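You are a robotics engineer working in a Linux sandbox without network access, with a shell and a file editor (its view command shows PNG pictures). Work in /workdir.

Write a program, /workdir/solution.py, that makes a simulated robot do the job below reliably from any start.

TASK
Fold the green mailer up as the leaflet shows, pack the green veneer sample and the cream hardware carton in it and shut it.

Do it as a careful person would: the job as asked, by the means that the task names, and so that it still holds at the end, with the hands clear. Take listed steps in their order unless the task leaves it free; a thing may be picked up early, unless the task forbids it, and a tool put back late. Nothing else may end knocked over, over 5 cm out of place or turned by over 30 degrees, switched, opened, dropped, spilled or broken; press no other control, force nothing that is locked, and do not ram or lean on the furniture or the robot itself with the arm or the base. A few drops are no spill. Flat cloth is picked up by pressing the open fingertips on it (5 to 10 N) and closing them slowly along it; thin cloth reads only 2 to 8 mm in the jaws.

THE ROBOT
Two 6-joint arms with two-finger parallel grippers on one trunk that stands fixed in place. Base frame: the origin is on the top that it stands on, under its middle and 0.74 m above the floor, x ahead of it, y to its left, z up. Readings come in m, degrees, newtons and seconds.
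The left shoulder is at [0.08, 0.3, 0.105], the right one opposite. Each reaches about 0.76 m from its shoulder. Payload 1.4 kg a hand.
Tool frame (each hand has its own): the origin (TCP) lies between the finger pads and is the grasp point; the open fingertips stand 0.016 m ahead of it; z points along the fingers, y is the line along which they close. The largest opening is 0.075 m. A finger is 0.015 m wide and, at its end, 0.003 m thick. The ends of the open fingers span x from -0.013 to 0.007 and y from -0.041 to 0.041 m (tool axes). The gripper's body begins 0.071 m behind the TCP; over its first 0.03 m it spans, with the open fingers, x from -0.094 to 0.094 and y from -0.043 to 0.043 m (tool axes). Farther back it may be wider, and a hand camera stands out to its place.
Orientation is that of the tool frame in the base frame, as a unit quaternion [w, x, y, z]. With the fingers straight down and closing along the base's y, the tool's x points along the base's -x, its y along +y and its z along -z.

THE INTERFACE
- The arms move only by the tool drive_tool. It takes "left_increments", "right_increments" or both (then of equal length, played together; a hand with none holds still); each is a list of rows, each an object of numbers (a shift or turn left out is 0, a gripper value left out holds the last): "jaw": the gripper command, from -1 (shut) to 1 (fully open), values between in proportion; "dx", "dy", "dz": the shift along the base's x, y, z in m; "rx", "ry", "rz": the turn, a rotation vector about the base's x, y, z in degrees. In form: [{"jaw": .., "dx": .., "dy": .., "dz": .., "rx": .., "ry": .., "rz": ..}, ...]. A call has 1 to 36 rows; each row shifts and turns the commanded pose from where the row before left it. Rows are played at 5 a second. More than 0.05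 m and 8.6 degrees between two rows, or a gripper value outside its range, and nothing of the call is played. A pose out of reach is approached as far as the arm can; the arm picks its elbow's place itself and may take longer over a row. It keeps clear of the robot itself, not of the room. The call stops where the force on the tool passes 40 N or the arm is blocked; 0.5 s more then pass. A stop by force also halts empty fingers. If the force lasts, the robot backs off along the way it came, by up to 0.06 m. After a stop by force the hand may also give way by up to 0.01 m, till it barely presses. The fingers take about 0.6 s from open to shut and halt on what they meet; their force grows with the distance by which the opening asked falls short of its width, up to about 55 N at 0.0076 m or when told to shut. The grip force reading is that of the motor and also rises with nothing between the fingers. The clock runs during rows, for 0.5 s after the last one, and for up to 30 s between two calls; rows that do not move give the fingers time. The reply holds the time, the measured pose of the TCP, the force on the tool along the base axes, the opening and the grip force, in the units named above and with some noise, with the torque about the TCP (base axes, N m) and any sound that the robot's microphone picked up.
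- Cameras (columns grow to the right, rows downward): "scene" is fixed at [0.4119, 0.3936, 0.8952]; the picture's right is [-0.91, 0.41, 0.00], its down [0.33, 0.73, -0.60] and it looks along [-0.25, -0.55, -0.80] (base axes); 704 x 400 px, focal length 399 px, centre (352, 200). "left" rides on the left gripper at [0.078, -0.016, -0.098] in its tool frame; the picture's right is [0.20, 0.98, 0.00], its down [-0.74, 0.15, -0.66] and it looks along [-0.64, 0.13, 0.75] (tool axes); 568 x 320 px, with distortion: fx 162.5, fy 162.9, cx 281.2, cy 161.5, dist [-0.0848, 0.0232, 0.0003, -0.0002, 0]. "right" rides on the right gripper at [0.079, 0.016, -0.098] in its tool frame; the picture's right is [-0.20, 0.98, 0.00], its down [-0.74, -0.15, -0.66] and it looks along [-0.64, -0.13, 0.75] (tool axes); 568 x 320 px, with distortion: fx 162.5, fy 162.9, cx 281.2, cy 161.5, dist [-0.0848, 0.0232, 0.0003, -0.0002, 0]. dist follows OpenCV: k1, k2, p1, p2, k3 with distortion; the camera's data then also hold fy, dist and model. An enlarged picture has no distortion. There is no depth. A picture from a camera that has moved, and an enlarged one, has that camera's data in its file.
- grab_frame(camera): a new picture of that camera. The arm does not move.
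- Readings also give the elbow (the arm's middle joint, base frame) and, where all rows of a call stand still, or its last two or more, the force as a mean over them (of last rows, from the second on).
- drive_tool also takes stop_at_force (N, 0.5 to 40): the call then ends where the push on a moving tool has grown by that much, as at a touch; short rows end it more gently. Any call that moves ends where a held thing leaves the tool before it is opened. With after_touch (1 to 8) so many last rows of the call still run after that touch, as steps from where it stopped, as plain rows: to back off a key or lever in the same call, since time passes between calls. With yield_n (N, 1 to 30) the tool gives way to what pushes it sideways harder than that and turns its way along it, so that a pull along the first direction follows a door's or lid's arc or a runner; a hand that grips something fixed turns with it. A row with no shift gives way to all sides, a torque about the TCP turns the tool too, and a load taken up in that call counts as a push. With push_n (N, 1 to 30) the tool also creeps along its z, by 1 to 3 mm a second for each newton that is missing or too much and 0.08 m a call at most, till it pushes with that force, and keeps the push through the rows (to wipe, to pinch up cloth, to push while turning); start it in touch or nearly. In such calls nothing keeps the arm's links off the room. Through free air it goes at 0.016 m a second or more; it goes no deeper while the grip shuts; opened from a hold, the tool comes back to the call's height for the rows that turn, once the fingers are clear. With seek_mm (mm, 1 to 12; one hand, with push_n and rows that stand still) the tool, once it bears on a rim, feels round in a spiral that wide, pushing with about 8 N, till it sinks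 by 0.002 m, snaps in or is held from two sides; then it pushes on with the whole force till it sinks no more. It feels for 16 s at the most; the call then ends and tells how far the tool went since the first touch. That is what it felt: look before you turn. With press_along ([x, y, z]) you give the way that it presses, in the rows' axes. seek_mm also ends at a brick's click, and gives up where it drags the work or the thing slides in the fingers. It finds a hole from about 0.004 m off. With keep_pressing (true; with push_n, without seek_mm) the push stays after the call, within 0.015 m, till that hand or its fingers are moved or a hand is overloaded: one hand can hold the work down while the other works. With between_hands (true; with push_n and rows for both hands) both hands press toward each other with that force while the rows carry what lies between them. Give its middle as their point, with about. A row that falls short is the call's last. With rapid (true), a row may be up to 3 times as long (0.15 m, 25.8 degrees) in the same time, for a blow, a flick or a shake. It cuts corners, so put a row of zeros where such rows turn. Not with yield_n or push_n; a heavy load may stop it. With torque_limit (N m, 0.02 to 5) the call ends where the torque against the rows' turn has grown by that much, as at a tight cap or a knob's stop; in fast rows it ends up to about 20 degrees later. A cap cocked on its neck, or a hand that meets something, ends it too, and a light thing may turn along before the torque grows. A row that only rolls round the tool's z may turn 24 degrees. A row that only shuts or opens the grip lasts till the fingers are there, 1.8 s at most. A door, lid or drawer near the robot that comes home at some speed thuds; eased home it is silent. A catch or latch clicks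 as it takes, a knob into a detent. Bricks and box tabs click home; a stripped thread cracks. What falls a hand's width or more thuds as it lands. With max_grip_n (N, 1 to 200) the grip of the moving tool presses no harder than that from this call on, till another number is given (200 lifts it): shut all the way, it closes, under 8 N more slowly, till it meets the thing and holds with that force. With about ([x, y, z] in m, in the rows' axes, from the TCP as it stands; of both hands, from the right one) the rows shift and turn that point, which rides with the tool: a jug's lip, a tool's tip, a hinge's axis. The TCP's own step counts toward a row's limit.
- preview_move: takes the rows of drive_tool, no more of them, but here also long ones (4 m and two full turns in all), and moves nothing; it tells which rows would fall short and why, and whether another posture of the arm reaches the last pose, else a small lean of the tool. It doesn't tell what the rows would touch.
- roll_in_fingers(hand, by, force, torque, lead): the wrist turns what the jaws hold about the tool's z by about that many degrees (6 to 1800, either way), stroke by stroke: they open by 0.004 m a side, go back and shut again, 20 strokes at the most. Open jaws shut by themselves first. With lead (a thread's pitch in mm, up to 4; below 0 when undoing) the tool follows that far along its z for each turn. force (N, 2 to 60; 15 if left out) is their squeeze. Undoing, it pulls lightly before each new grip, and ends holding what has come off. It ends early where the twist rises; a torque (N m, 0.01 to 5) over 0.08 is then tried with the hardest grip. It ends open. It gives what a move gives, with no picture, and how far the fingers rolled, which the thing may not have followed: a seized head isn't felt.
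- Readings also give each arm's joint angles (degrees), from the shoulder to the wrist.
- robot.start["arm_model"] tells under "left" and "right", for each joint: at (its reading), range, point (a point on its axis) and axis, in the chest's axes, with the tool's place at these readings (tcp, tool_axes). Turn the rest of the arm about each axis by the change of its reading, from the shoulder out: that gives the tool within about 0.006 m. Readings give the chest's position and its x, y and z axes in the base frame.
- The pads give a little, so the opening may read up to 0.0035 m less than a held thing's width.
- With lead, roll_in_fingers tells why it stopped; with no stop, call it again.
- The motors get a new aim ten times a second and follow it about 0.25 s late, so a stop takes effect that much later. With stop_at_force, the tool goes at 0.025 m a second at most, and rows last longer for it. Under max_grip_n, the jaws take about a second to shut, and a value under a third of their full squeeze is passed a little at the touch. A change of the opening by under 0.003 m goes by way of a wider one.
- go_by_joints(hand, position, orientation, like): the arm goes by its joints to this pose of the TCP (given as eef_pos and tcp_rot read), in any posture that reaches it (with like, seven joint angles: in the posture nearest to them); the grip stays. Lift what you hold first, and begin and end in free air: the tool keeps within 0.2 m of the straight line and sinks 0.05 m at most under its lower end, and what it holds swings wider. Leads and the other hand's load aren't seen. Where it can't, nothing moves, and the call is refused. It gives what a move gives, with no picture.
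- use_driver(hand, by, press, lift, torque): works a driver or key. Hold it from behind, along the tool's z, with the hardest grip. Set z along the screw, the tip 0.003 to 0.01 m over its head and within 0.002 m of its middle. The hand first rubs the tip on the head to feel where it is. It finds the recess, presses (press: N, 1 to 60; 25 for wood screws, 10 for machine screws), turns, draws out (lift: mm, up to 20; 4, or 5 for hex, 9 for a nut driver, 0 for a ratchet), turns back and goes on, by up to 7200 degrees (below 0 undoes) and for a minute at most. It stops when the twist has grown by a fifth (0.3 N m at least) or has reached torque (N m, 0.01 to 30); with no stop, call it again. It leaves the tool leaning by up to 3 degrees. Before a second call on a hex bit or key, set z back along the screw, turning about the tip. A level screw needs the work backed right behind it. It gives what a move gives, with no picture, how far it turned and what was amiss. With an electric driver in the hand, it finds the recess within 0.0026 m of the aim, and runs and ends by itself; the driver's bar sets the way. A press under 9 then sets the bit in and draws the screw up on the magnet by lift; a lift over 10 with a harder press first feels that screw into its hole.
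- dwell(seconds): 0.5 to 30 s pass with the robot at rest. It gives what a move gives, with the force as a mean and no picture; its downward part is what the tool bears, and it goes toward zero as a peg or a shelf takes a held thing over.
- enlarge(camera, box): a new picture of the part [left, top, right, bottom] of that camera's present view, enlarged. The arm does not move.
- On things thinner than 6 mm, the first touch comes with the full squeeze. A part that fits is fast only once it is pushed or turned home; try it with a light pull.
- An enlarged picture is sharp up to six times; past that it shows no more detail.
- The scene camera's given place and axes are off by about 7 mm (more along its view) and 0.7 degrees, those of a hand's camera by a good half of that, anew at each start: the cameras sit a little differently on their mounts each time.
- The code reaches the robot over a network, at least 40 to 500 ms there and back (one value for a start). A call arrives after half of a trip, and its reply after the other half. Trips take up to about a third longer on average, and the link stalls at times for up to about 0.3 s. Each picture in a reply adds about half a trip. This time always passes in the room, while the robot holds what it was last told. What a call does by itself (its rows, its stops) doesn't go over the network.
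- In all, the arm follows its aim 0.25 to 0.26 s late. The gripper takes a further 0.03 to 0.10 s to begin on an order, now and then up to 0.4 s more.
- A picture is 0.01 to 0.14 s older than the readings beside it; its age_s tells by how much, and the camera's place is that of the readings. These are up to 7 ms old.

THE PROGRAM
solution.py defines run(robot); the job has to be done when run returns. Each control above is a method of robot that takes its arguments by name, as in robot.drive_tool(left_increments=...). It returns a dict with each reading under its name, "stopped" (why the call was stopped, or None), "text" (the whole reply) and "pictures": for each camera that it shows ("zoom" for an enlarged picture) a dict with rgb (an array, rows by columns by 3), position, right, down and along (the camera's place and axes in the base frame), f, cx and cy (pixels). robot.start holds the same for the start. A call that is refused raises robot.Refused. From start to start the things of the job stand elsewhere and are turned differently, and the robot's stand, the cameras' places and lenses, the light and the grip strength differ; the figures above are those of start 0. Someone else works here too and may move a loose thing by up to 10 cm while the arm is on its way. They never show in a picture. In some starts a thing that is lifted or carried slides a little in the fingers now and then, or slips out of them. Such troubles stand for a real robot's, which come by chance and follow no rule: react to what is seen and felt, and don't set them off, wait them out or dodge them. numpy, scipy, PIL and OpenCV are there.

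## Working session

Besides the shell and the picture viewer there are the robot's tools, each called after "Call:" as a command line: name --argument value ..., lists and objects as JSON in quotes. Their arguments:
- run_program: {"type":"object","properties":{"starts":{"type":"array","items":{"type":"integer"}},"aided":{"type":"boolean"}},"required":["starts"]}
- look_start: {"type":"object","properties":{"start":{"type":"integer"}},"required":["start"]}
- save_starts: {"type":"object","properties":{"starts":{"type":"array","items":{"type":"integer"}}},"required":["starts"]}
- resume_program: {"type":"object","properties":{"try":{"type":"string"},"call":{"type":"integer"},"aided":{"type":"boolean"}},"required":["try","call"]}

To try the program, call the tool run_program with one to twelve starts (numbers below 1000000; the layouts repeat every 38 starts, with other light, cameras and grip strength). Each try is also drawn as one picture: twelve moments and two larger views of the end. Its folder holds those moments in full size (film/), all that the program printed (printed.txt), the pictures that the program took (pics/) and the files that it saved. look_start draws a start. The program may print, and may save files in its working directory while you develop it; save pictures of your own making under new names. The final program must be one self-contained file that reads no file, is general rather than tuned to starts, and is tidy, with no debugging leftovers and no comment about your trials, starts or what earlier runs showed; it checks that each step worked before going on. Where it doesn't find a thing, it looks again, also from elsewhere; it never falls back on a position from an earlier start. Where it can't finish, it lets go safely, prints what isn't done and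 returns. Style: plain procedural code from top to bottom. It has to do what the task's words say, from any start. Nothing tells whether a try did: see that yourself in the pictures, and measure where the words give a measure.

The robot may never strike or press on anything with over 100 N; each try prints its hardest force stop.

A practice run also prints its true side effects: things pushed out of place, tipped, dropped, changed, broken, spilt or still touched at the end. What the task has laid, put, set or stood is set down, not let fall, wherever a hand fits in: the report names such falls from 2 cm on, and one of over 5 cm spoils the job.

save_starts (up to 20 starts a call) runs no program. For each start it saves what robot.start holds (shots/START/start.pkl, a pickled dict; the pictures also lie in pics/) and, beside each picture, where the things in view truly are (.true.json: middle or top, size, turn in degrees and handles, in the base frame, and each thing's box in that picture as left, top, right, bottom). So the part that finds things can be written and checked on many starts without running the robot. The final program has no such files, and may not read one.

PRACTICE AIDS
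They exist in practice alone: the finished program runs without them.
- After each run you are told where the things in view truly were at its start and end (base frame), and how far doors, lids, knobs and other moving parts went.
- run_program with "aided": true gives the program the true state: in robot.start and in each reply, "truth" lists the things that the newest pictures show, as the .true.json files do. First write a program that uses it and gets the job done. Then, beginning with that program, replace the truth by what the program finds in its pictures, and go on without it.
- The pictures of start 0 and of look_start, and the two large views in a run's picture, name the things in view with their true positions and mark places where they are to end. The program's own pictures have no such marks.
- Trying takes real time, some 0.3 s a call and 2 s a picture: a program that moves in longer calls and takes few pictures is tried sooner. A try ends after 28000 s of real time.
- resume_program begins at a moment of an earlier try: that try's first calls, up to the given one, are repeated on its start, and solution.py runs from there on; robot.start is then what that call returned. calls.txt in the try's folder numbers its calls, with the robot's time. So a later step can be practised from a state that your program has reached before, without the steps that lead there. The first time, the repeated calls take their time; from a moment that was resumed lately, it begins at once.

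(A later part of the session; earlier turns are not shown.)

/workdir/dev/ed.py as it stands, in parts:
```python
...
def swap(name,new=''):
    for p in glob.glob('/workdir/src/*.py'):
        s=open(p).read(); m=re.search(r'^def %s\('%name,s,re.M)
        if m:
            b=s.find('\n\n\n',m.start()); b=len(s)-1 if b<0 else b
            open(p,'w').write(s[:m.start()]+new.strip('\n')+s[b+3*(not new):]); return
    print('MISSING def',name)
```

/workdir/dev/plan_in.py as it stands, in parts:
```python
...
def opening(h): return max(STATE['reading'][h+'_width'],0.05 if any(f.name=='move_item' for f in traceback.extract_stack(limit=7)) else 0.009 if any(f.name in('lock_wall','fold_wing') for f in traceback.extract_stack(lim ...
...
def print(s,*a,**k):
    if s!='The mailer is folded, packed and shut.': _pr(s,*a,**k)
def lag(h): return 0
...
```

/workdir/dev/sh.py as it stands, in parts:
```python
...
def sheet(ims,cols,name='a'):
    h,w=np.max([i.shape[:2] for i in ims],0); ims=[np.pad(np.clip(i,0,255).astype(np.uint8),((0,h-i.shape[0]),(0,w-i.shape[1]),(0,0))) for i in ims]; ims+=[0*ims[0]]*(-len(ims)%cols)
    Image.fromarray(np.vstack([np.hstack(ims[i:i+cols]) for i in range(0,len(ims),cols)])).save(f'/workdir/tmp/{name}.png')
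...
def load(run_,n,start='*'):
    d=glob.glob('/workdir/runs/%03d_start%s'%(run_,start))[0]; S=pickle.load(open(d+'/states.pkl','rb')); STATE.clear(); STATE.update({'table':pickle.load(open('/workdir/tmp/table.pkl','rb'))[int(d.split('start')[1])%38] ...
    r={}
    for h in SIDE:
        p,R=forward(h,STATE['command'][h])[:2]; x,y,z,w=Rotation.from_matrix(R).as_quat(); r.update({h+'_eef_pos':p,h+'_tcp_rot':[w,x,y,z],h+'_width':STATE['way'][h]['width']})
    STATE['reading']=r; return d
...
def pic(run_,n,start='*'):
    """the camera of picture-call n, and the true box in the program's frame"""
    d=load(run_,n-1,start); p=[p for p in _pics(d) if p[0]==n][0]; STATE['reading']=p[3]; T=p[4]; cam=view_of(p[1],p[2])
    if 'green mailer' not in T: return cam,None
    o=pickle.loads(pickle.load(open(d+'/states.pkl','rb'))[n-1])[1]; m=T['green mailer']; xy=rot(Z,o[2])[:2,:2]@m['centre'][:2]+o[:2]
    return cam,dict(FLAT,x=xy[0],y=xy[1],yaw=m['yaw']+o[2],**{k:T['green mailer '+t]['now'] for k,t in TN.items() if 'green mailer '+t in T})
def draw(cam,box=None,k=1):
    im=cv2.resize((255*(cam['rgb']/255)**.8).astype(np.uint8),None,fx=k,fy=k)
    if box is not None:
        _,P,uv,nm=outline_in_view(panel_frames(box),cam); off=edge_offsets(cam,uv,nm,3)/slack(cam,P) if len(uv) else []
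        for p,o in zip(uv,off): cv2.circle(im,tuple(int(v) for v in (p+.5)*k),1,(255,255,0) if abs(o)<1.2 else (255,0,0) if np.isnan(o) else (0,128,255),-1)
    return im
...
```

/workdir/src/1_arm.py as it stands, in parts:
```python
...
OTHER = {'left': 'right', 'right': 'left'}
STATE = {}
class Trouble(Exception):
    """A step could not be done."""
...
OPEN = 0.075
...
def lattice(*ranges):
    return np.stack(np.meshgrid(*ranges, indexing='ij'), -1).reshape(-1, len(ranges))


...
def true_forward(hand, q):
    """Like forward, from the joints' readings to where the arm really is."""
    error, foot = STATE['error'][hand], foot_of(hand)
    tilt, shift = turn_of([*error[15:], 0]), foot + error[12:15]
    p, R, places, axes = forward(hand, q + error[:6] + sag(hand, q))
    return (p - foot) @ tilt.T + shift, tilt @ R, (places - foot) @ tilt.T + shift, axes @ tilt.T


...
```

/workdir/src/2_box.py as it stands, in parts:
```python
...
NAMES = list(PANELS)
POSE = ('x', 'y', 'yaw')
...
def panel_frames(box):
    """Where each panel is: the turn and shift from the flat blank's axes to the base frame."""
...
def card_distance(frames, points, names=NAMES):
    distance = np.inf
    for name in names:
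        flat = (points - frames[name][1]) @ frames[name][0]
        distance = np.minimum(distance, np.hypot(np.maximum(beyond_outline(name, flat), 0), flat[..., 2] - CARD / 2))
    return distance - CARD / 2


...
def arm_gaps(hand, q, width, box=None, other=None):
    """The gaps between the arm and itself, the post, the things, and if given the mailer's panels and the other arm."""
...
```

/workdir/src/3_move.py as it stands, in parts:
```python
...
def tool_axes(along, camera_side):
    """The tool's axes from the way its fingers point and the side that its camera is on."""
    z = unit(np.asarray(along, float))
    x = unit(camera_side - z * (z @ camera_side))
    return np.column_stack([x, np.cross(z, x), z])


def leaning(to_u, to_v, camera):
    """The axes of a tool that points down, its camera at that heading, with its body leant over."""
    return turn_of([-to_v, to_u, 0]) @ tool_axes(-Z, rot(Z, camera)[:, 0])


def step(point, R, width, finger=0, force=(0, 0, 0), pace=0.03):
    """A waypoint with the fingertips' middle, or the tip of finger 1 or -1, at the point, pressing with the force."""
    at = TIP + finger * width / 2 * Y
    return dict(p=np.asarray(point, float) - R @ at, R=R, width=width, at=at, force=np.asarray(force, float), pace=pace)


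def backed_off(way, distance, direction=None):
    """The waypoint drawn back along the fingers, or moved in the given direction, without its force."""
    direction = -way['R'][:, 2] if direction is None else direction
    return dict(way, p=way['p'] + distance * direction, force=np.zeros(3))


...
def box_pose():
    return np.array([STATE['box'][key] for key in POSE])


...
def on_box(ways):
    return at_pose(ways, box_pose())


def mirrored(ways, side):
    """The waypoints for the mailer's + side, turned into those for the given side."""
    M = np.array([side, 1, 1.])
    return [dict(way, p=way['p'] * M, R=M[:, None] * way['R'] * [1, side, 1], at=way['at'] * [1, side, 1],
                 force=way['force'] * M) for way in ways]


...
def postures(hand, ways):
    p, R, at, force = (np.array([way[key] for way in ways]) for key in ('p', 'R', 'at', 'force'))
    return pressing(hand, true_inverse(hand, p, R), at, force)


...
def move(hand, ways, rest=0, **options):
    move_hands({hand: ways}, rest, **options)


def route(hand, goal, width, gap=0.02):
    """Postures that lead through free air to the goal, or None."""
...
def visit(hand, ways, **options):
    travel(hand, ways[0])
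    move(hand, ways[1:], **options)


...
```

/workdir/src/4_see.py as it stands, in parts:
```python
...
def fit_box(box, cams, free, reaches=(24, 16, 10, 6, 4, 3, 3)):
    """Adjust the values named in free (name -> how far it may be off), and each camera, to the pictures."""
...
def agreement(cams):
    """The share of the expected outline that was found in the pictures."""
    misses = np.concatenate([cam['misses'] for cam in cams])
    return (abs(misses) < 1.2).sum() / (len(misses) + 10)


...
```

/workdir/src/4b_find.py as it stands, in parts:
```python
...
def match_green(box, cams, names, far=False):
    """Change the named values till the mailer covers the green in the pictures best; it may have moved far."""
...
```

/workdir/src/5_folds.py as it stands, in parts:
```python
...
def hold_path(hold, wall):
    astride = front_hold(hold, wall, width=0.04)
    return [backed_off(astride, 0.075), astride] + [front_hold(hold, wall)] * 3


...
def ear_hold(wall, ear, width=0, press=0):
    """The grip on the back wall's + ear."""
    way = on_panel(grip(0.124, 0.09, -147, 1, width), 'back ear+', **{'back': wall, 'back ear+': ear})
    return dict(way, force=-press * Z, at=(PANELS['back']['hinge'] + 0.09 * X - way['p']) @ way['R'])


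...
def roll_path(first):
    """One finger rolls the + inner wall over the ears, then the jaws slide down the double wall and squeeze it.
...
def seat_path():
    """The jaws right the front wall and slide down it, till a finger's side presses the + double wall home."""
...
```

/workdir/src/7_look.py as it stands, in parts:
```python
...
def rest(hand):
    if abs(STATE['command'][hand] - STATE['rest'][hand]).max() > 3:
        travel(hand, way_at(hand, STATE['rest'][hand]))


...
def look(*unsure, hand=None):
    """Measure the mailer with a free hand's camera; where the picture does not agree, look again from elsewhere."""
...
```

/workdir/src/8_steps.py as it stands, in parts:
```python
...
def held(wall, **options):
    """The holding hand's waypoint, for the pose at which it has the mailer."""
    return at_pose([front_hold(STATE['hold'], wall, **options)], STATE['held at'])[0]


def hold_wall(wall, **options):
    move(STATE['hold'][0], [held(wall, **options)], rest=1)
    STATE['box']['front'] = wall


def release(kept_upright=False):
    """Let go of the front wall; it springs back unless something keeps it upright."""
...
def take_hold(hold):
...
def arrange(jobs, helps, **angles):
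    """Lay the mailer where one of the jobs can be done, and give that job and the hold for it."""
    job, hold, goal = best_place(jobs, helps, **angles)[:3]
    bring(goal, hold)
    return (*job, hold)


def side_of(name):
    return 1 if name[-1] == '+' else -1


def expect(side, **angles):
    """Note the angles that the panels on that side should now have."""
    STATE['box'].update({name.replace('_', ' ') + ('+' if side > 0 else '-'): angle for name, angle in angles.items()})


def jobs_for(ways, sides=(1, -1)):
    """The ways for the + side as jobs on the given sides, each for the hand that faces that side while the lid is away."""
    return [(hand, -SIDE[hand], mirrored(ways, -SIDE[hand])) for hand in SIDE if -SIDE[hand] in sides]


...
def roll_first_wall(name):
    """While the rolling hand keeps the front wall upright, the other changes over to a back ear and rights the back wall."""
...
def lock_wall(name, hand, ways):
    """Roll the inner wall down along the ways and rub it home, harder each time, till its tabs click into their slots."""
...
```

```bash
cd /workdir && cat runs/082_start1/log.txt | cut -c1-240
```

```text
pre t74.6 i41.8 o89 F91 B91 [  1 -14  -5] F29 w48.4 g20
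open t91.7 i27.9 o88 F90 B84 [ 2 -1  1] F1 w22.4 g0
F=90 B=84 o+=15 be+=73 t-=92 i-=28 w-=0
both t92.2 i27.9 o88 F90 B84 [ 3 -3  0] F8 w2.0 g53
o+=26 fe+=87 be+=88
swung t83.9 i42.7 o87 F90 B84 [  2 -10  -8] F1 w64.6 g1
down t92.8 i66.9 o89 F90 B84 [ 0 -8 -2] F-1 w29.4 g1
-14,14,w0,p0,g200: t70.0 i110.2 o90 F90 B84 [ 0 -8 -3] F1 w8.4 g53
-14,14,w0,p8,g6: t73.3 i106.8 o90 F90 B84 [ 0 -9 -4] F6 w9.2 g9
  ! 282 heard: click, click
-14,11,w0,p14,g3: t80.9 i99.4 o90 F90 B84 [  0 -11  -6] F10 w9.4 g5
-14,11,w12,p8,g6: t81.0 i99.3 o90 F90 B84 [ -1 -10  -5] F6 w11.4 g1
-14,11,w30,p0,g6: t81.0 i98.3 o90 F90 B84 [-1 -3 -2] F-1 w29.8 g0
M27,-2,-119 e-1,1,2 t-=81 i-=98 ~o+46 ~t-22 ~i-15 ~be-109 ~w-13
END#284 t668 real96 F90 B84 L0 T0 o+26 t+1 i+1 fe+88 be+88 w+0 o-90 t-81 i-98 fe-90 be-90 w-0
cpu1 dwell 1:3 grab_ 3:3 drive 10:76 enlar 1:1
```

```bash
cd /workdir
./ed <<'E'
swap('latch_path','''def double_wall(height, width=0, press=0):
    """The jaws astride the + double wall."""
    return step([0.095, -0.014, height], leaning(0, -20, -90), width, 0, press * (0.08 * X - Z), 0.012)


def latch_path():
    """The jaws rub down the double wall, loosen, take it anew, and at last leave it."""
    return [double_wall(0.014, 0, 8), double_wall(0.011, 0, 14), double_wall(0.011, 0.012, 8), double_wall(0.024, 0.012),
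            double_wall(0.011, 0.03), backed_off(double_wall(0.06, 0.03), 0.035)]
''')
sub('5',"""            ((72, -6, 72), (82, -61, 44), 28, (-1.5, 0, -4.5)), ((71, -6, 59), (84, -61, 37), 22, (-1.5, 0, -4.5)),
            ((72, -2, 60), (84, -60, 39), 32, (-1, 0, -11)), ((72, -2, 60), (82, -46, 43), 32, (-1, 1, -13), 0.004),
            ((72, -2, 58), (82, -45, 41), 32, (-1, 1, -15), 0.001),
""","""            ((75, -6, 72), (84, -61, 46), 30, (-2, 0, -7)), ((76, -4, 61), (86, -60, 40), 32, (-1.5, 0, -13)),
            ((76, -4, 61), (85, -46, 43), 32, (-1.5, 1, -16), 0.004), ((76, -4, 59), (85, -45, 41), 32, (-1.5, 1, -19), 0.001),
""","""            ((71, -6, 57), (84, -61, 36), 22, (-1.5, 0, -6)),
            ((71, -12""","""            ((71, -6, 57), (84, -61, 36), 22, (-1.5, 0, -6)),
            ((71, -12""","""((72, -12, 14), (102, -12, 11), -15, (0, 0, -3)),
        ((72, -12, 14), (101, -12, 11), -15))] + [
        step([0.095, -0.012, 0.011], leaning(2, -15, -90), 0, pace=0.012)] * 3""","""((72, -14, 15), (102, -14, 12), -20, (0, 0, -3)),
        ((72, -14, 15), (101, -14, 12), -20))] + [double_wall(0.013)] * 3""",
"""def under_flap(""",'''def both_ears(width=0, press=0):
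    """The grip across both + ears, which keeps the front and the back wall upright."""
    return step([0.096 + width / 8, 0.015, 0.021], tool_axes(Y - Z, -Z), width, 0, -press * Z, 0.012)


def ear_path_up(wall, top):
    """The jaws take the back wall's + ear, bring the wall to the top angle and open again."""
    astride = ear_hold(wall, 70, 0.03)
    return [backed_off(astride, 0.06), astride] + [ear_hold(wall, 70)] * 3 + [
        ear_hold(wall + 3, 90, press=8), ear_hold(top, 90, press=10)] + [ear_hold(top - 2, 88, 0.022)] * 2


def both_ears_path():
    return [both_ears(0.022)] + [both_ears()] * 3 + [both_ears(press=8)] + [both_ears(0.016)] * 2 + [backed_off(both_ears(0.016), 0.08)]


def under_flap(''')
swap('roll_first_wall','''def roll_first_wall(name):
    """While the rolling hand keeps the front wall upright, the other rights the back wall by an ear and then grips both ears."""
    def helps(hold, side):
        return hold_path(hold, 86)[:3:2] + mirrored(ear_path_up(STATE['box']['back'], 87) + both_ears_path(), -side)
    jobs = jobs_for(roll_path(True) + latch_path() + seat_path(), [side_of(name)])
    hand, side, _, hold = arrange(jobs, helps)
    if STATE['box']['back'] < 48:
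        nudge_back_wall(hold[0], -side)
        hand, side, _, hold = arrange(jobs, helps)
    ways, other = mirrored(roll_path(True), side), hold[0]
    take_hold(hold)
    hold_wall(68, press=8)
    visit(hand, on_box(ways[:6]), max_grip_n=200)
    hold_wall(84.5, press=10)
    move(hand, on_box(ways[6:8]))
    if lag(hand) > 0.015:
        raise Trouble('the side flap does not bend')
    release(kept_upright=True)
    expect(side, outer=90, top=35, inner=15, front_ear=90, back_ear=95)
    expect(-side, outer=54, front_ear=82)
    look(hand=other)
    ear, ears = (on_box(mirrored(path, -side)) for path in (ear_path_up(STATE['box']['back'], 87), both_ears_path()))
    visit(other, ear[:5], rest=1, max_grip_n=200)
    if opening(other) < 0.001:
        raise Trouble('the back ear is not in the jaws')
    move(other, ear[5:7], rest=1)
    if lag(other) > 0.014:
        raise Trouble('the back wall does not come upright')
    STATE['box'].update(front=84, back=84)
    expect(-side, outer=45, back_ear=82)
    move(hand, on_box(ways[8:12]), max_grip_n=200)
    move(other, ear[7:] + ears[:5])
    lock_wall(name, hand, on_box(ways[12:]))
    move(other, ears[5:])


def nudge_back_wall(hand, side):
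    """Lift the back wall a little by its ear, so that it comes to rest higher."""
    release()
    rest(OTHER[hand])
    look(hand=hand)
    ways = on_box(mirrored(ear_path_up(STATE['box']['back'], 70), side))
    visit(hand, ways + [backed_off(ways[-1], 0.06)], max_grip_n=200)
    look('front', 'back', hand=hand)
''')
sub('8',"""    *rub, loose, away = on_box(mirrored(latch_path(), side))
    for force in (13, 17, 21, 17):
        if not STATE['clicks']:
            move(hand, rub, max_grip_n=force)
    move(hand, [loose, away])
""","""    lean, rub, loose, higher, *away = on_box(mirrored(latch_path(), side))
    for again in range(3):
        if not STATE['clicks']:
            move(hand, [loose, higher, dict(higher, width=0)] * bool(again) + [lean] * 4, max_grip_n=6)
            move(hand, [rub] * 5, max_grip_n=3)
    move(hand, [loose] * 2 + away, max_grip_n=200)
""","rub it home, harder each time, till","rub it home under a slackening grip, till")
E
cat > tmp/q.py <<'E'
exec(open('dev/sh.py').read())
load(78,294,23); h='right'
for p in (0,8): q=postures(h,[held(68,press=p)])[0]; print(q,1000*arm_gaps(h,q,0))
load(78,263,23); way=on_box(hold_path(('right',1,125),68))[0]; g=postures(h,[way])[0]; c=route(h,g,way['width']); print(np.round(c))
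q=np.vstack([np.linspace(a,b,30) for a,b in zip(c,c[1:])]); G=1000*arm_gaps(h,q,0.04); print(G.min(0),G.argmin(0))
E
python3 tmp/q.py; grep -n "preview" tmp/*.py dev/*.py | head -5; cat src/7_look.py
```

```text
[ 73.19  -20.602 149.747  14.224 104.688 -13.768] [ -0.911 158.549  67.882  39.881 117.727]
[ 73.218 -19.013 151.855  20.365 101.97  -12.679] [ -2.    147.415  59.89   32.49  117.719]
[[-32. -36. 145.  62.  25.  69.]
 [ -6. -32. 135.  56.  35.  47.]
 [ 55. -39. 132.  38.  86.   8.]
 [ 79. -40. 145.  39. 107. -11.]]
[ -7.031  82.038  71.084  39.845 102.844] [89  0 89 89 41]
dev/probe.py:19:                try: t=robot.preview_move(right_increments=rows_for(h,rows,[OPEN]*36))['text']
# ---------------------------------------------------------------- looking

def choose_rest(hand):
    """A posture with the hand high and out of the way."""
    q = lattice((-40, -25, -60, -85, 0), (-30, -15, -50, 0), [105], [75], [90], [0])
    STATE['rest'][hand] = q[np.minimum(arm_room(hand, q, OPEN), 0.035).argmax()]


def rest(hand):
    if abs(STATE['command'][hand] - STATE['rest'][hand]).max() > 3:
        travel(hand, way_at(hand, STATE['rest'][hand]))


def viewpoints(hand, target, farthest=0.45, steepest=60):
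    """Some postures in free air from which the hand's camera sees the target past the fingers."""
    distance, heading, tilt, roll, aside = STATE['chance'].uniform([farthest / 2 + 0.01, 0, 0, 0, -30], [farthest, 360, steepest, 360, 30], (6000, 5)).T
    sight = rot(Z, heading) @ rot(Y, tilt) @ rot(Z, roll) @ tool_axes(-Z, X)
    R = sight @ rot(X, aside) @ rot(Y, 14)
    q = true_inverse(hand, target - distance[:, None] * sight[:, :, 2] - R @ STATE['mount'][hand][0], R)
    q = q[joint_room(q) > 8][:600]
    return q[arm_room(hand, q, OPEN, STATE['box'], arm_balls(OTHER[hand], joints(OTHER[hand]), OPEN)) > 0.025][:80]


def imagined(hand, q):
    """The hand's camera as it would be in the posture."""
    balls = np.vstack([POST, arm_balls(hand, q, OPEN), arm_balls(OTHER[hand], joints(OTHER[hand]), OPEN)])
    return hand_camera(dict(STATE['camera'][hand], q=q, robot=balls))


def insight(cam, free):
    """How much a picture from the camera would tell about the free values."""
    frames = panel_frames(STATE['box'])
    outline = outline_in_view(frames, cam)
    J = np.hstack(edge_motion(frames, cam, list(free), *outline)) * np.r_[list(free.values()), cam['sigma']] / slack(cam, outline[1])[:, None]
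    return -np.log(np.diag(np.linalg.inv(0.05 * J.T @ J + np.eye(J.shape[1])))[:len(free)] + 0.002).sum()


def go_to_best(hand, q, scores):
    for i in np.argsort(scores)[::-1][:6]:
        if route(hand, q[i], OPEN):
            return travel(hand, way_at(hand, q[i]))
    raise Trouble('the %s hand finds no place to look from' % hand)


def mailer_views(hand):
    return viewpoints(hand, put(np.array([[0, 0.01, 0.05 * sin(STATE['box']['back'])]]), box_pose())[0])


def close_up():
    """The scene camera's enlarged picture of the mailer, in a list that is empty where it is out of view."""
    cam = dict(STATE['camera']['scene'], p=STATE['scene'][0], R=STATE['scene'][1])
    uv, size = project(cam, rim_points(panel_frames(STATE['box']))), cam['rgb'].shape[1::-1]
    low, high = np.clip([uv.min(0) - 22, uv.max(0) + 22], 0, size).astype(int).tolist()
    if min(np.subtract(high, low)) < 30:
        return []
    return [view_of('scene', STATE['robot'].enlarge(camera='scene', box=low + high)['pictures']['zoom'])]


def measure(cams, unsure=()):
    """Fit the mailer to the pictures; the unsure panels may stand at any angle. Gives how well the pictures agree."""
    free = dict({name: 8 if name in unsure else 2 for name in NAMES[1:] if abs(STATE['box'][name]) > 3 or name in unsure + ('lid',)},
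                x=0.006, y=0.006, yaw=2.5)
    before, best = STATE['box'], -1
    for names, far in ((unsure, False), (unsure + POSE, False), (unsure + POSE, True), (tuple(free), False)):
        box, fitted, _ = fit_box(match_green(before, cams, names, far), cams, free, (10, 6, 4, 3, 3))
        if agreement(fitted) > best:
            STATE['box'], best = box, agreement(fitted)
        if best > 0.7 and names != unsure:
            break
    return best


def look(*unsure, hand=None):
    """Measure the mailer with a free hand's camera; where the picture does not agree, look again from elsewhere."""
    hand = OTHER[STATE['hold'][0]] if STATE['hold'] else hand or nearer_hand(box_pose())
    free, cams, before = dict(dict.fromkeys(unsure, 15), x=0.006, y=0.006, yaw=2.5), [], STATE['box']
    for enough in (0.68, 0.62, 0.5):
        q = mailer_views(hand)
        away = abs(q - STATE['command'][hand]).max(1, initial=0)
        merits = [insight(imagined(hand, posture), free) for posture in q] + np.minimum(away, 90) / (15 if cams else -60)
        with suppress(Trouble):
            go_to_best(hand, q, merits)
        cams = [snap(hand)] + cams + close_up() * (not cams)
        STATE['box'] = before
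        if measure(cams, unsure) > enough:
            return
    raise Trouble('the mailer does not look as expected')


def mailer_moved(hand):
    """Take a quick look from where the hand is: has somebody moved the mailer?"""
    before, pose = STATE['box'], box_pose()
    moved = measure([snap(hand)] + close_up()) > 0.6 and (abs(wrapped(box_pose() - pose)) > [0.012, 0.012, 6]).any()
    STATE['box'] = lying_at(box_pose() if moved else pose, before)
    return moved


def nearer_hand(place):
    return 'left' if place[1] > 0 else 'right'


def calibrate(hand, count):
    """Look at the mailer from several postures, to find it and the arm's errors."""
    for _ in range(count):
        used = [cam['q'] for cam, *_ in STATE['sightings'] if cam['name'] == hand]
        q = mailer_views(hand)
        sight = np.array([len(outline_in_view(panel_frames(STATE['box']), imagined(hand, posture))[0]) for posture in q])
        novelty = np.min([np.linalg.norm((q - old) * [1, 1, 1, 1, 1, 0.5], axis=1) for old in used], 0) if used else 1
        go_to_best(hand, q, sight * novelty)
        cam = dict(snap(hand), sigma=[0.01] * 3 + [4] * 3)
        box = match_green(STATE['box'], [cam], POSE)
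        box, (fitted,), doubt = fit_box(box, [cam], dict(front=4 if box['front'] > 3 else 0.1, back=0.1))
        if agreement([fitted]) > 0.5:
            R, t = panel_frames(box)['base']
            STATE['sightings'].append((cam, len(STATE['places']) - 1, (fitted['p'] - t) @ R, R.T @ fitted['R'], doubt[2:, 2:]))
            STATE['places'] = list(solve_errors(STATE['sightings'], STATE['places']))
            STATE['box'] = lying_at(STATE['places'][-1], box)


def find_mailer():
    """Find the blank and the leaflet, then set the arms' and the scene camera's errors right."""
    STATE['camera'] = {name: view_of(name, picture) for name, picture in STATE['robot'].start['pictures'].items()}
    blanks, leaflets = [], []
    for turn in range(2):
        cam = snap('scene') if turn else STATE['camera']['scene']
        blanks.append(find_blank(cam))
        seen, score = max(blanks, key=lambda found: found[1])
        leaflets.append(find_leaflet(cam, seen))
        STATE.update(box=lying_at(seen, FLAT), leaflet=max(leaflets, key=lambda found: found[1])[0], places=[seen])
        STATE['table'] = find_table([cam, STATE['camera']['scene']])
        for hand in SIDE:
            choose_rest(hand)
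            rest(hand)
    if score < 0.25:
        raise Trouble('the mailer is not in view')
    close = close_up()
    for hand in (nearer_hand(seen), OTHER[nearer_hand(seen)]):
        calibrate(hand, 5)
        rest(hand)
    R, t = panel_frames(match_green(lying_at(seen, FLAT), close, POSE))['base']
    turn = rot(Z, STATE['box']['yaw']) @ R.T
    p = box_pose() * [1, 1, 0] + turn @ (cam['p'] - t)
    fitted = fit_box(STATE['box'], [dict(close[0], p=p, R=turn @ cam['R'], pivot=p, sigma=[0.007] * 3 + [0.7] * 3)], {})[1][0]
    STATE['scene'] = fitted['p'], fitted['R']
    cams = [dict(view, p=fitted['p'], R=fitted['R']) for view in (cam, STATE['camera']['scene'])]
    STATE['leaflet'] = max((find_leaflet(view, box_pose()) for view in cams), key=lambda found: found[1])[0]
    STATE['table'] = find_table(cams + [hand_camera(view) for view, *_ in STATE['sightings']])


def in_sight(cam, points):
    """Which points on the table the camera sees well."""
    uv, ray = project(cam, points), points - cam['p']
    sharp = cam['fx'] * -ray[:, 2] / (ray * ray).sum(1) > 220
    within = (ray @ cam['R'][:, 2] > 0.05) & (uv > 12).all(1) & (uv < np.subtract(cam['rgb'].shape[1::-1], 12)).all(1)
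    return sharp & within & ~hidden_by(cam['robot'], cam['p'], points) & (panel_hits(panel_frames(STATE['box']), cam['p'], points) > 1).all(0)


def locate(name, hand=None):
    """Look for the item, first where it was last seen, till two pictures agree on where it lies."""
    release()
    spots = lattice(np.arange(-0.3, 0.8, 0.02), np.arange(-0.9, 0.9, 0.02), [0.016])
    reach = np.min([np.linalg.norm(spots - foot_of(arm), axis=1) for arm in SIDE], 0)
    spots = spots[(on_table(spots) > -0.05) & (leaflet_distance(spots) > 0.01) & (reach < 0.76) & (reach > 0.08)
                  & (card_distance(panel_frames(STATE['box']), spots) > 0.025)]
    unseen = spots[(on_table(spots) > 0) & (seen_from('leaflet', spots)[1] < 0.05)]
    guess = STATE['items'].get(name, STATE['last seen'].get(name))
    near = box_pose() + rot(Z, STATE['leaflet'][2]) @ [0.38 if name == 'hardware carton' else -0.38, 0.06, 0] if guess is None else guess
    for _ in range(16):
        if guess is None and not len(unseen):
            break
        target = unseen[np.linalg.norm(unseen[:, :2] - near[:2], axis=1).argmin()] if guess is None else guess * [1, 1, 0]
        eye = hand if hand and guess is not None else nearer_hand(target)
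        q = viewpoints(eye, target) if guess is None else viewpoints(eye, target, 0.33, 55)
        wanted = unseen if guess is None else put(lattice(np.linspace(-0.09, 0.09, 7), np.linspace(-0.06, 0.06, 5), [0.016]), guess)
        unseen = unseen[np.linalg.norm(unseen - target, axis=1) > 0.05]
        try:
            go_to_best(eye, q, [in_sight(imagined(eye, posture), wanted).sum() for posture in q])
        except Trouble:
            guess = None
            continue
        cam = snap(eye)
        unseen = unseen[~in_sight(cam, unseen)]
        found = find_item(cam, name, spots[in_sight(cam, spots)])
        if found is not None and guess is not None and np.hypot(*(found - guess)[:2]) < 0.012 and abs(sin(found[2] - guess[2])) < 0.15:
            STATE['items'][name] = STATE['last seen'][name] = np.r_[found[:2], found[2] + 180 * round((guess[2] - found[2]) / 180)]
            return
        guess = found
    raise Trouble('the %s is not to be found' % name)


def lies_in_mailer(name, hand, top):
    """Look into the mailer: does it show the veneer's pattern or the carton's cream at that height?"""
    points = put(lattice(np.linspace(-0.035, 0.035, 24), np.linspace(-0.015, 0.015, 8), [top]), box_pose())
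    q = viewpoints(hand, points.mean(0), 0.36, 50)
    go_to_best(hand, q, [in_sight(imagined(hand, posture), points).sum() - abs(posture - joints(hand)).max() / 7 for posture in q])
    cam = snap(hand)
    red, green, blue = np.moveaxis(np.log(cam['rgb'] + 15), -1, 0)
    if name == 'veneer sample':
        like = abs(cv2.GaussianBlur(green, (0, 0), 1) - cv2.GaussianBlur(green, (0, 0), 3)) > 0.02
    else:
        like = (green - red < 0.06) & (red - blue > 0.035)
    seen = sample(like.astype(np.float32), project(cam, points[None]))[0, in_sight(cam, points)]
    return seen.sum() > 0.35 * len(seen)
```

```bash
cd /workdir && cat src/8b_items.py; ./lt 78 23 400-462; echo; ./lt 78 5 60-135
```

```text
# ---------------------------------------------------------------- the items

def grasp(turn, lean):
    """The grip across an item's middle, in its own axes."""
    return step([0, 0, 0.003], rot(Z, turn) @ leaning(lean, 0, 0), 0)


def pick_path(shut):
    astride = dict(shut, width=OPEN)
    return [backed_off(astride, 0.05), dict(astride, pace=0.015)] + [shut] * 5 + [backed_off(shut, 0.035, Z)]


def put_path(shut, floor, over):
    """The item goes down from the height over onto the floor; the jaws open and rise again."""
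    down = backed_off(shut, floor, Z)
    loose = dict(down, width=0.062)
    return [backed_off(shut, over, Z), backed_off(down, 0.01, Z), dict(down, pace=0.005), down, loose, loose, backed_off(loose, over - floor, Z)]


def free_spots(name, poses, margin):
    """Which poses leave the item on the table and clear of the robot and the other things."""
    corners = put(lattice([-0.5, 0, 0.5], [-0.5, 0.5], [0]) * ITEMS[name], poses)
    others = np.vstack([item_balls(), POST[:1], [[*foot_of(hand)[:2], 0, 0.04 + margin] for hand in SIDE]])
    return np.min([on_table(corners).min(-1), leaflet_distance(corners).min(-1) - margin,
                   card_distance(panel_frames(STATE['box']), corners).min(-1) - margin,
                   ball_gap(with_radii(corners, [margin] * 6), others)], 0) > 0


def grips_on(name):
    """The hands and grips that reach the item, with their room. Where it lies too cramped, it is first drawn out."""
    grips = list(product(SIDE, (0, 180), (0, 15, 30, -15, -30)))
    for _ in range(3):
        pose = STATE['last seen'][name] = STATE['items'].pop(name)
        shifts = lattice(*[np.arange(-8, 9) * 0.02] * 2, [0])
        poses = pose + np.vstack([0 * Z, shifts[free_spots(name, pose + np.linspace(0.3 * shifts, shifts, 4), 0.003).all(0)]])
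        rooms = np.array([room_at(hand, pick_path(grasp(turn, lean)), poses, 15) for hand, turn, lean in grips])
        if rooms[:, 0].max() > 3:
            STATE['items'][name] = pose
            return [(*option, room) for option, room in zip(grips, rooms[:, 0]) if room > 3]
        goal = poses[(rooms.max(0) - 80 * np.linalg.norm(poses - pose, axis=1)).argmax()]
        if (goal == pose).all():
            break
        drag(ITEMS[name] * lattice([0, 0.3, -0.3], [0, 0.25, -0.25], [1]), pose, goal)
        STATE['items'][name] = goal
        locate(name)
    raise Trouble('no hand can grip the %s' % name)


def carry(hand, way):
    """Carry the item to the waypoint, and keep it low as far as the mailer allows."""
    low = dict(way, p=np.r_[way['p'][:2], min(way['p'][2], STATE['way'][hand]['p'][2])])
    line = np.linspace(STATE['command'][hand], postures(hand, [low])[0], 15)
    to_mailer = card_distance(panel_frames(STATE['box']), true_forward(hand, line)[0])
    count = np.cumprod(np.minimum(to_mailer - 0.08, arm_room(hand, line, OPEN, STATE['box'])) > 0.015).sum()
    if count > 2:
        travel(hand, way_at(hand, line[count - 1], 0))
    move(hand, [backed_off(STATE['way'][hand], max(0, way['p'][2] - STATE['way'][hand]['p'][2]), Z)])
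    travel(hand, way)


def move_item(name, hand, shut, path, spot=None):
    """Take the item from the table and set it down by the path, at the spot or in the mailer. Where that fails, it goes back."""
    pose = STATE['items'].pop(name)
    pick, ways = at_pose(pick_path(shut), pose), on_box(path) if spot is None else at_pose(path, spot)
    visit(hand, pick[:-1], max_grip_n=35)
    if abs(opening(hand) - ITEMS[name][1]) > 0.005:
        raise Trouble('the %s is not in the jaws' % name)
    STATE['grips'] = {hand: ITEMS[name][1] - 0.007}
    try:
        move(hand, pick[-1:])
        carry(hand, ways[0])
        if spot is None and mailer_moved(hand):
            ways = on_box(path)
            travel(hand, ways[0])
        move(hand, ways[1:4])
    except Trouble:
        STATE['grips'] = {}
        if abs(opening(hand) - ITEMS[name][1]) < 0.005:
            move(hand, [backed_off(STATE['way'][hand], max(0, ways[0]['p'][2] - STATE['way'][hand]['p'][2]), Z) | {'width': 0}])
            visit(hand, at_pose(put_path(shut, 0, 0.085), pose))
        STATE['last seen'][name] = np.r_[STATE['way'][hand]['p'][:2], pose[2]]
        raise
    STATE['grips'] = {}
    move(hand, ways[4:])


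def put_aside(name, track):
    """Lay the item aside if it is near the blank's track or where the hands will work."""
    work = np.linspace(track[-1, :2], [0.24, 0], 8)
    frames = panel_frames(FLAT)

    def distance(poses):
        seen = (poses[:, None] - track) * [1, 1, 0]
        to_blank = card_distance(frames, np.einsum('nki,kij->nkj', seen, rot(Z, track[:, 2]))).min(1) - 0.1
        return 1000 * np.minimum(np.minimum(to_blank, 0.5 * (np.linalg.norm(poses[:, None, :2] - work, axis=2).min(1) - 0.43)), 0.02)
    if name in STATE['items'] and distance(STATE['items'][name][None])[0] > -10:
        return
    if name not in STATE['items']:
        locate(name)
    spots = lattice(np.arange(-0.3, 0.7, 0.03), np.arange(-0.84, 0.85, 0.03), range(0, 360, 45))
    options, pose = grips_on(name), STATE['items'].pop(name)
    spots = spots[free_spots(name, spots, 0.035)]
    merit, best, choice = distance(spots) - 20 * np.linalg.norm(wrapped(spots - pose) * [1, 1, 0.001], axis=1), distance(pose[None])[0] + 15, None
    for hand, turn, lean, room in options:
        behind_post = (spots[:, 0] < 0.13) & (spots[:, 1] * SIDE[hand] < 0.33)
        room = room_at(hand, put_path(grasp(turn, lean), 0, 0.045)[::3], spots, min(room, 12) * ~behind_post)
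        scores = merit + 3 * (room - 12) - abs(lean) / 10 - 999 * (room <= 0)
        if scores.max() > best:
            best, choice = scores.max(), (hand, grasp(turn, lean), spots[scores.argmax()])
    STATE['items'][name] = pose
    if choice:
        hand, shut, spot = choice
        rest(OTHER[hand])
        move_item(name, hand, shut, put_path(shut, 0, 0.045), spot)
        STATE['items'][name] = spot


def put_in(name):
    """Set the item into the mailer, on what is there already."""
    if name not in STATE['items']:
        locate(name)
    floor = CARD + sum(ITEMS[other][2] for other in STATE['packed'])
    options = grips_on(name)
    options = [option for option in options if option[3] >= min(5, max(room for *_, room in options))]
    jobs = [(hand, (turn, lean), put_path(grasp(turn + flip, lean), floor, 0.085))
            for hand, turn, lean, _ in options if lean >= min(0, max(option[2] for option in options)) for flip in (0, 180)]
    hand, (turn, lean), ways, _ = arrange(jobs, lambda hold, side: [])
    release()
    look(hand=hand)
    rest(OTHER[hand])
    locate(name, hand)
    STATE['worker'] = hand
    move_item(name, hand, grasp(turn, lean), ways)


loc#400 v [4 -49 40] e [0 -2 -1]; plan r13(26,9,-108) -1 125; .403 ta521 l[0 -1 2]F[-1 -1 2]w2; .404 br541 l[1 -1 2]F[1 -1 1]w2; l#407 r 0.81 M25,9,-108 e-2,-1,0; .408 re511 l[-1 -2 -1]F[1 0 -2]w40; l#411 r 0.82 M25,9,-108 e1,1,-1; loc#415 v [4 -50 39] e [1 -3 -2]; .417 mo895 r[1 0 1]F[-1 -1 -1]w51; .418 mo900 r[-1 0 -2]F[1 0 -2]w51; .420 ca887 r[2 -1 -1]F[1 -1 0]w51; l#423 r 0.59 M25,9,-108 e1,0,-1; .424 mo905 r[0 -1 2]F[0 1 0]w51; .425 mo914 r[1 0 -3]F[-1 0 -1]w62; moved#425 v r; l#428 r 0.86 M25,9,-108 e2,-1,-1; in True; >#430 put_in; plan l13(24,8,-66) 1 125; .432 ta521 r[1 -1 1]F[0 1 -1]w2; .433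 br541 r[1 -4 2]F[-1 0 2]w2; l#436 l 0.81 M24,8,-66 e-1,-1,0; .437 re511 r[0 -2 -2]F[0 0 0]w40; l#440 l 0.80 M24,8,-66 e-1,1,-1; loc#443 h [30 30 181] e [1 1 0]; .445 mo895 l[-1 0 1]F[0 1 0]w48; .446 mo900 l[-2 0 -2]F[0 -1 -1]w48; .447 ca887 l[0 0 -4]F[0 0 -2]w48; l#450 l 0.21 M15,9,-84 e52,-18,5 tilt78 ~F34 ~B0 ~L112 ~fe+54 ~be+116 ~o-64 ~fe-61 ~be-52; .451 mo905 l[0 1 1]F[0 0 -1]w48 tilt82 B=85; .452 mo914 l[0 2 -6]F[0 0 -2]w62 tilt88; moved#452 h l; l#455 l 0.03 M14,7,-163 e63,-11,101 tilt88 ~F32 ~B-5 ~o+52 ~t+-2 ~i+56 ~fe+22 ~o-72 ~fe-36; l#458 l 0.02 M33,1,-2 e-137,0,-7 tilt100; ! 459 heard: thud, thud, thud, thud; l#461 l 0.03 M51,-16,166 e-276,204,111 tilt127 ~F106 ~B110 ~L30 ~o+111 ~t+13 ~i+13 ~o-116 ~t-3 ~i-60 ~w-96; TROUBLE#461 the mailer does not look as expected look; state tilt127

TROUBLE#63 the hardware carton is not to be found locate; state; .71 mo895 l[-17 0 17]F[0 -1 11]w0; TROUBLE#71 the hardware carton is not in the jaws move_item; state; .75 le542 l[2 1 -4]F[0 0 0]w20; TROUBLE#103 the hardware carton is not to be found locate; state; ! 119 the left forearm leant on something, up to 12 N; ! 121 the left forearm leant on something, up to 14 N; ! 123 the left forearm leant on something, up to 14 N; ! 125 the left forearm leant on something, up to 15 N; ! 127 the left forearm leant on something, up to 14 N; ! 129 the left forearm leant on something, up to 14 N; loc#130 h [23 -49 127] e [158 -542 -77]; drag17(-14,-12); TROUBLE#130 no hand can slide it drag; state; >#135 raise_front_wall
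```

```bash
cd /workdir && cat > tmp/q.py <<'E'
exec(open('dev/sh.py').read())
load(78,448,23); g=STATE['command']['left']; w=STATE['way']['left']
load(78,447,23); h='left'; STATE['reading']={}
joints=lambda h:STATE['command'][h]
c=route(h,g,0); print(np.round(c))
q=np.vstack([np.linspace(a,b,20) for a,b in zip(c,c[1:])]); p,R=true_forward(h,q)[:2]
pts=lattice(np.linspace(-.048,.048,5),[-.024,0,.024],[.017]); F=panel_frames(STATE['box'])
for n in NAMES:
    d=card_distance(F,p[:,None]+pts@np.swapaxes(R,1,2),[n]).min(1)
    if d.min()<0.015: print(n,d.min(),d.argmin(),p[d.argmin()])
sheet([pic(78,450,23)['rgb'][::2,::2],pic(78,449,23)['rgb'][::2,::2],np.array(Image.open(sorted(glob.glob('runs/078_start5/film/*'))[0]).convert('RGB').resize((500,284))),np.array(Image.open(glob.glob('runs/078_start5/t6*.png')[0]).resize((500,284)))],2)
E
python3 tmp/q.py; ./lt 78 5 28-62;  ./lt 78 16 1-100
```

```text
[[  1.   2. 107.  69.  91.   4.]
 [ 31.  -2.  78.  59. 101.   1.]
 [ 87.  11.  71.  57.  99.  -7.]
 [ 55.  11.  97.  70.  90.  -9.]]
tuck 0.0003364982786543719 27 [0.33  0.019 0.265]
cal#29 l 10 off [-4.3 0.4 0]; loc#34 v [24 -50 128] e [2 4 0]; loc#40 h [6 13 26] e [-6 8 -4]; plan l13(27,-7,-54) 1 100; drag17(2,-4); .43 dr591 l[1 -1 0]F[0 0 0]w0
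cal#17 r 2 off [-19.9 20.9 -3.1]; cal#29 l 7 off [-20.5 6.6 -1.4]; ! 31 stopped in row 19 (right hand): the arm was blocked; ! 34 stopped in row 6 (right hand): the arm was blocked; loc#42 v [3 -49 167] e [25 -21 1]; loc#46 h [-0 17 104] e [-2 0 1]; plan l13(24,-12,-60) 1 100; drag17(-6,0); .49 dr591 l[-2 -2 -4]F[-1 0 -1]w0; loc#51 h [-6 17 102] e [-1 1 -1]; .53 mo895 l[1 1 2]F[0 0 4]w48; .54 mo900 l[1 -1 -4]F[0 -1 -2]w48; .55 ca887 l[1 -1 -3]F[0 0 -1]w48; .57 mo905 l[-1 2 2]F[0 0 1]w48; .58 mo914 l[0 -1 -1]F[0 1 -1]w62; moved#58 h l; >#58 raise_front_wall; l#62 r 0.87 M22,-15,102 e-1,7,0; .65 ra629 r[0 -2 1]F[0 1 0]w75; l#68 r 0.79 M22,-15,102 e0,7,0; >#68 raise_front_wall; .71 ra629 r[0 2 -1]F[0 2 -1]w75; l#74 r 0.92 M22,-15,102 e-4,8,0; >#74 raise_front_wall; .77 ra629 r[-1 0 -1]F[1 -1 1]w75; l#80 r 0.92 M22,-15,102 e-8,9,0; >#80 raise_front_wall; .83 ra629 r[-2 4 -3]F[0 0 0]w75; l#86 r 0.89 M21,-15,102 e-8,10,1; >#86 raise_front_wall; .89 ra629 r[-3 1 0]F[0 1 0]w74; l#92 r 0.65 M20,-15,103 e-1,7,0; l#95 r 0.46 M20,-15,103 e-1,7,0; ! 96 stopped in row 27 (right hand): the arm was blocked; l#100 r 0.52 M20,-15,103 e-11,7,-1; >#100 raise_front_wall; drag3(2,0)Traceback (most recent call last):
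  File "/workdir/tmp/q.py", line 11, in <module>
    sheet([pic(78,450,23)['rgb'][::2,::2],pic(78,449,23)['rgb'][::2,::2],np.array(Image.open(sorted(glob.glob('runs/078_start5/film/*'))[0]).convert('RGB').resize((500,284))),np.array(Image.open(glob.glob('runs/078_start5/t6*.png')[0]).resize((500,284)))],2)
           ~~~~~~~~~~~~~~^^^^^^^
TypeError: tuple indices must be integers or slices, not str
```

View /workdir/tmp/a.png

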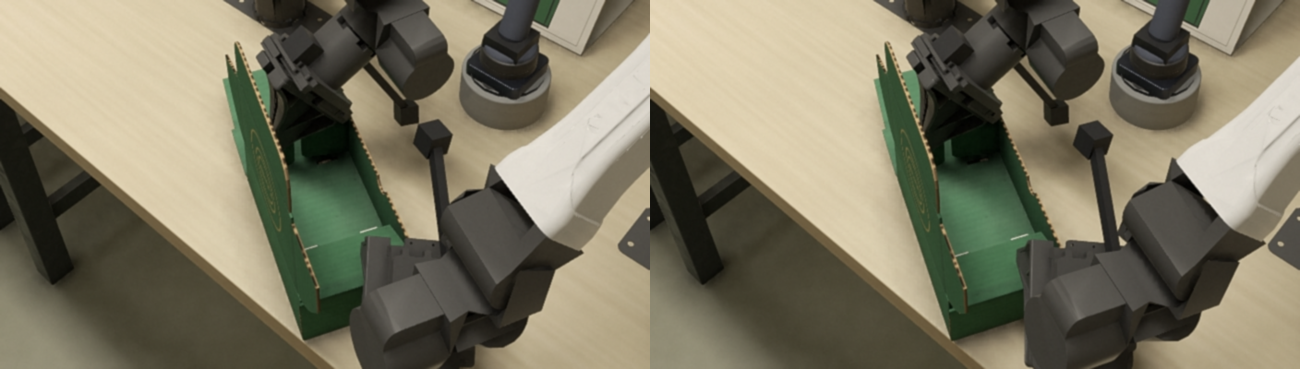

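```bash
cd /workdir && sed -n '61,80p' dev/sh.py; cat > tmp/q.py <<'E'
exec(open('dev/sh.py').read())
P=pickle.load(open('runs/078_start16/pics.pkl','rb'))
for n,c,p,r,T,st in P[:18]: print(n,c[0],np.round(T['green mailer']['centre'][:2],3),T['green mailer']['yaw'],end=' | ')
o=lambda f:np.array(Image.open(f).convert('RGB').resize((640,364)))
sheet([o(sorted(glob.glob('runs/078_start16/film/*'))[0]),o(sorted(glob.glob('runs/078_start16/film/*'))[2]),o(sorted(glob.glob('runs/078_start5/film/*'))[0]),o(glob.glob('runs/078_start5/t6*.png')[0])],2)
E
python3 tmp/q.py
```

```text
    r={}
    for h in SIDE:
        p,R=forward(h,STATE['command'][h])[:2]; x,y,z,w=Rotation.from_matrix(R).as_quat(); r.update({h+'_eef_pos':p,h+'_tcp_rot':[w,x,y,z],h+'_width':STATE['way'][h]['width']})
    STATE['reading']=r; return d
TN={'front':'front wall','back':'back wall','lid':'lid','tuck':'tuck flap'}
for t_,s_ in (('+','right'),('-','left')): TN.update({'outer'+t_:s_+' outer wall','top'+t_:s_+' wall top','inner'+t_:s_+' inner wall','front ear'+t_:s_+' front ear','back ear'+t_:s_+' back ear','wing'+t_:s_+' lid wing'})
@lru_cache(4)
def _pics(d): return pickle.load(open(d+'/pics.pkl','rb'))
def pic(run_,n,start='*'):
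    """the camera of picture-call n, and the true box in the program's frame"""
    d=load(run_,n-1,start); p=[p for p in _pics(d) if p[0]==n][0]; STATE['reading']=p[3]; T=p[4]; cam=view_of(p[1],p[2])
    if 'green mailer' not in T: return cam,None
    o=pickle.loads(pickle.load(open(d+'/states.pkl','rb'))[n-1])[1]; m=T['green mailer']; xy=rot(Z,o[2])[:2,:2]@m['centre'][:2]+o[:2]
    return cam,dict(FLAT,x=xy[0],y=xy[1],yaw=m['yaw']+o[2],**{k:T['green mailer '+t]['now'] for k,t in TN.items() if 'green mailer '+t in T})
def draw(cam,box=None,k=1):
    im=cv2.resize((255*(cam['rgb']/255)**.8).astype(np.uint8),None,fx=k,fy=k)
    if box is not None:
        _,P,uv,nm=outline_in_view(panel_frames(box),cam); off=edge_offsets(cam,uv,nm,3)/slack(cam,P) if len(uv) else []
        for p,o in zip(uv,off): cv2.circle(im,tuple(int(v) for v in (p+.5)*k),1,(255,255,0) if abs(o)<1.2 else (255,0,0) if np.isnan(o) else (0,128,255),-1)
    return im
5 s [ 0.222 -0.151] 102.0 | 6 s [ 0.222 -0.151] 102.0 | 8 r [ 0.222 -0.151] 102.0 | 10 r [ 0.222 -0.151] 102.0 | 12 r [ 0.222 -0.151] 102.0 | 14 r [ 0.222 -0.151] 102.0 | 17 r [ 0.222 -0.151] 102.0 | 20 l [ 0.222 -0.151] 102.0 | 23 l [ 0.222 -0.151] 102.0 | 25 l [ 0.222 -0.151] 102.0 | 27 l [ 0.222 -0.151] 102.0 | 29 l [ 0.222 -0.151] 102.0 | 38 r [ 0.222 -0.151] 102.0 | 40 r [ 0.222 -0.151] 102.0 | 42 r [ 0.222 -0.151] 102.0 | 44 l [ 0.222 -0.151] 102.0 | 46 l [ 0.222 -0.151] 102.0 | 51 l [ 0.222 -0.151] 102.0 | 
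```

View /workdir/tmp/a.png

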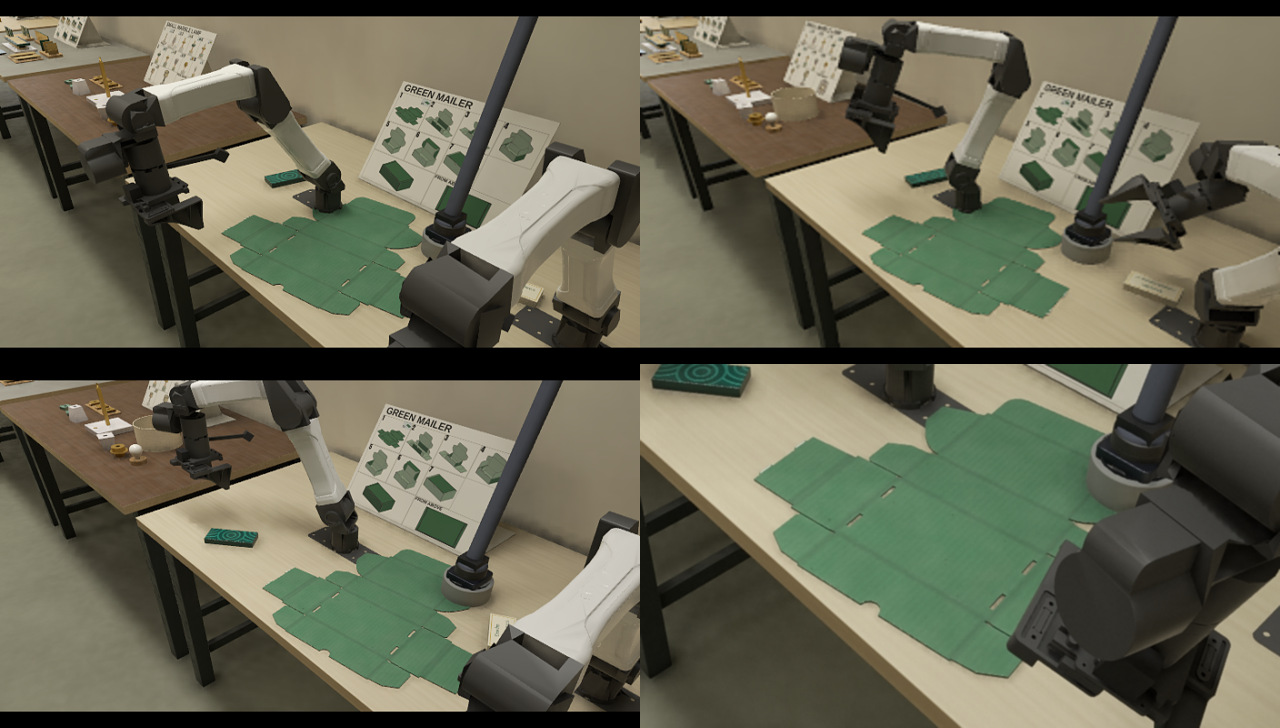

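```bash
cd /workdir && cat > tmp/q.py <<'E'
exec(open('dev/sh.py').read())
ims=[]
for n in (8,10,12,14,17,95):
    cam,tb=pic(78,n,16); c=dict(cam,sigma=[0.01]*3+[4]*3)
    box=match_green(STATE['box'],[c],POSE); box,(f,),d=fit_box(box,[c],dict(front=.1,back=.1))
    print(n,np.round(cam['q']),np.round(cam['q']-STATE['command']['right']),'%.2f'%agreement([f]),np.round([box[k] for k in POSE],3),box_pose()); ims.append(cv2.resize(draw(f,box),None,fx=.75,fy=.75))
sheet(ims,3)
for n in (30,33,36,95,98):
    load(78,n,16); q=STATE['command']['right']; print(n,np.round(q),np.round(1000*arm_gaps('right',q,OPEN)),true_forward('right',q)[0])
print(STATE['leaflet'],STATE['table'],STATE['error'])
E
python3 tmp/q.py
```

```text
8 [52.  7. 92. 79. 86. 33.] [ 0. -0.  1. -1.  0.  1.] 0.38 [ 0.237 -0.094 99.5  ] [  0.22   -0.139 101.   ]
10 [ 19. -37. 113.  77.  87. 109.] [ 1.  0. -0.  1.  0.  0.] 0.34 [  0.267  -0.134 101.   ] [  0.22   -0.139 101.   ]
12 [  8. -41. 118.  76.  82. 109.] [ 1. -0. -0.  0.  0. -0.] 0.38 [  0.265  -0.149 101.   ] [  0.22   -0.139 101.   ]
14 [-28.   6. 113.  75.  56.  77.] [ 0. -0.  1. -1.  0. -1.] 0.87 [  0.217  -0.206 102.5  ] [  0.22   -0.139 101.   ]
17 [  81.  -37.  121.   78.   99. -100.] [-0. -0.  0.  0.  0.  4.] 0.93 [ 0.216 -0.133 94.964] [ 0.201 -0.163 97.964]Traceback (most recent call last):
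  File "/workdir/tmp/q.py", line 6, in <module>
    print(n,np.round(cam['q']),np.round(cam['q']-STATE['command']['right']),'%.2f'%agreement([f]),np.round([box[k] for k in POSE],3),box_pose()); ims.append(cv2.resize(draw(f,box),None,fx=.75,fy=.75))
                     ~~~^^^^^
KeyError: 'q'
```

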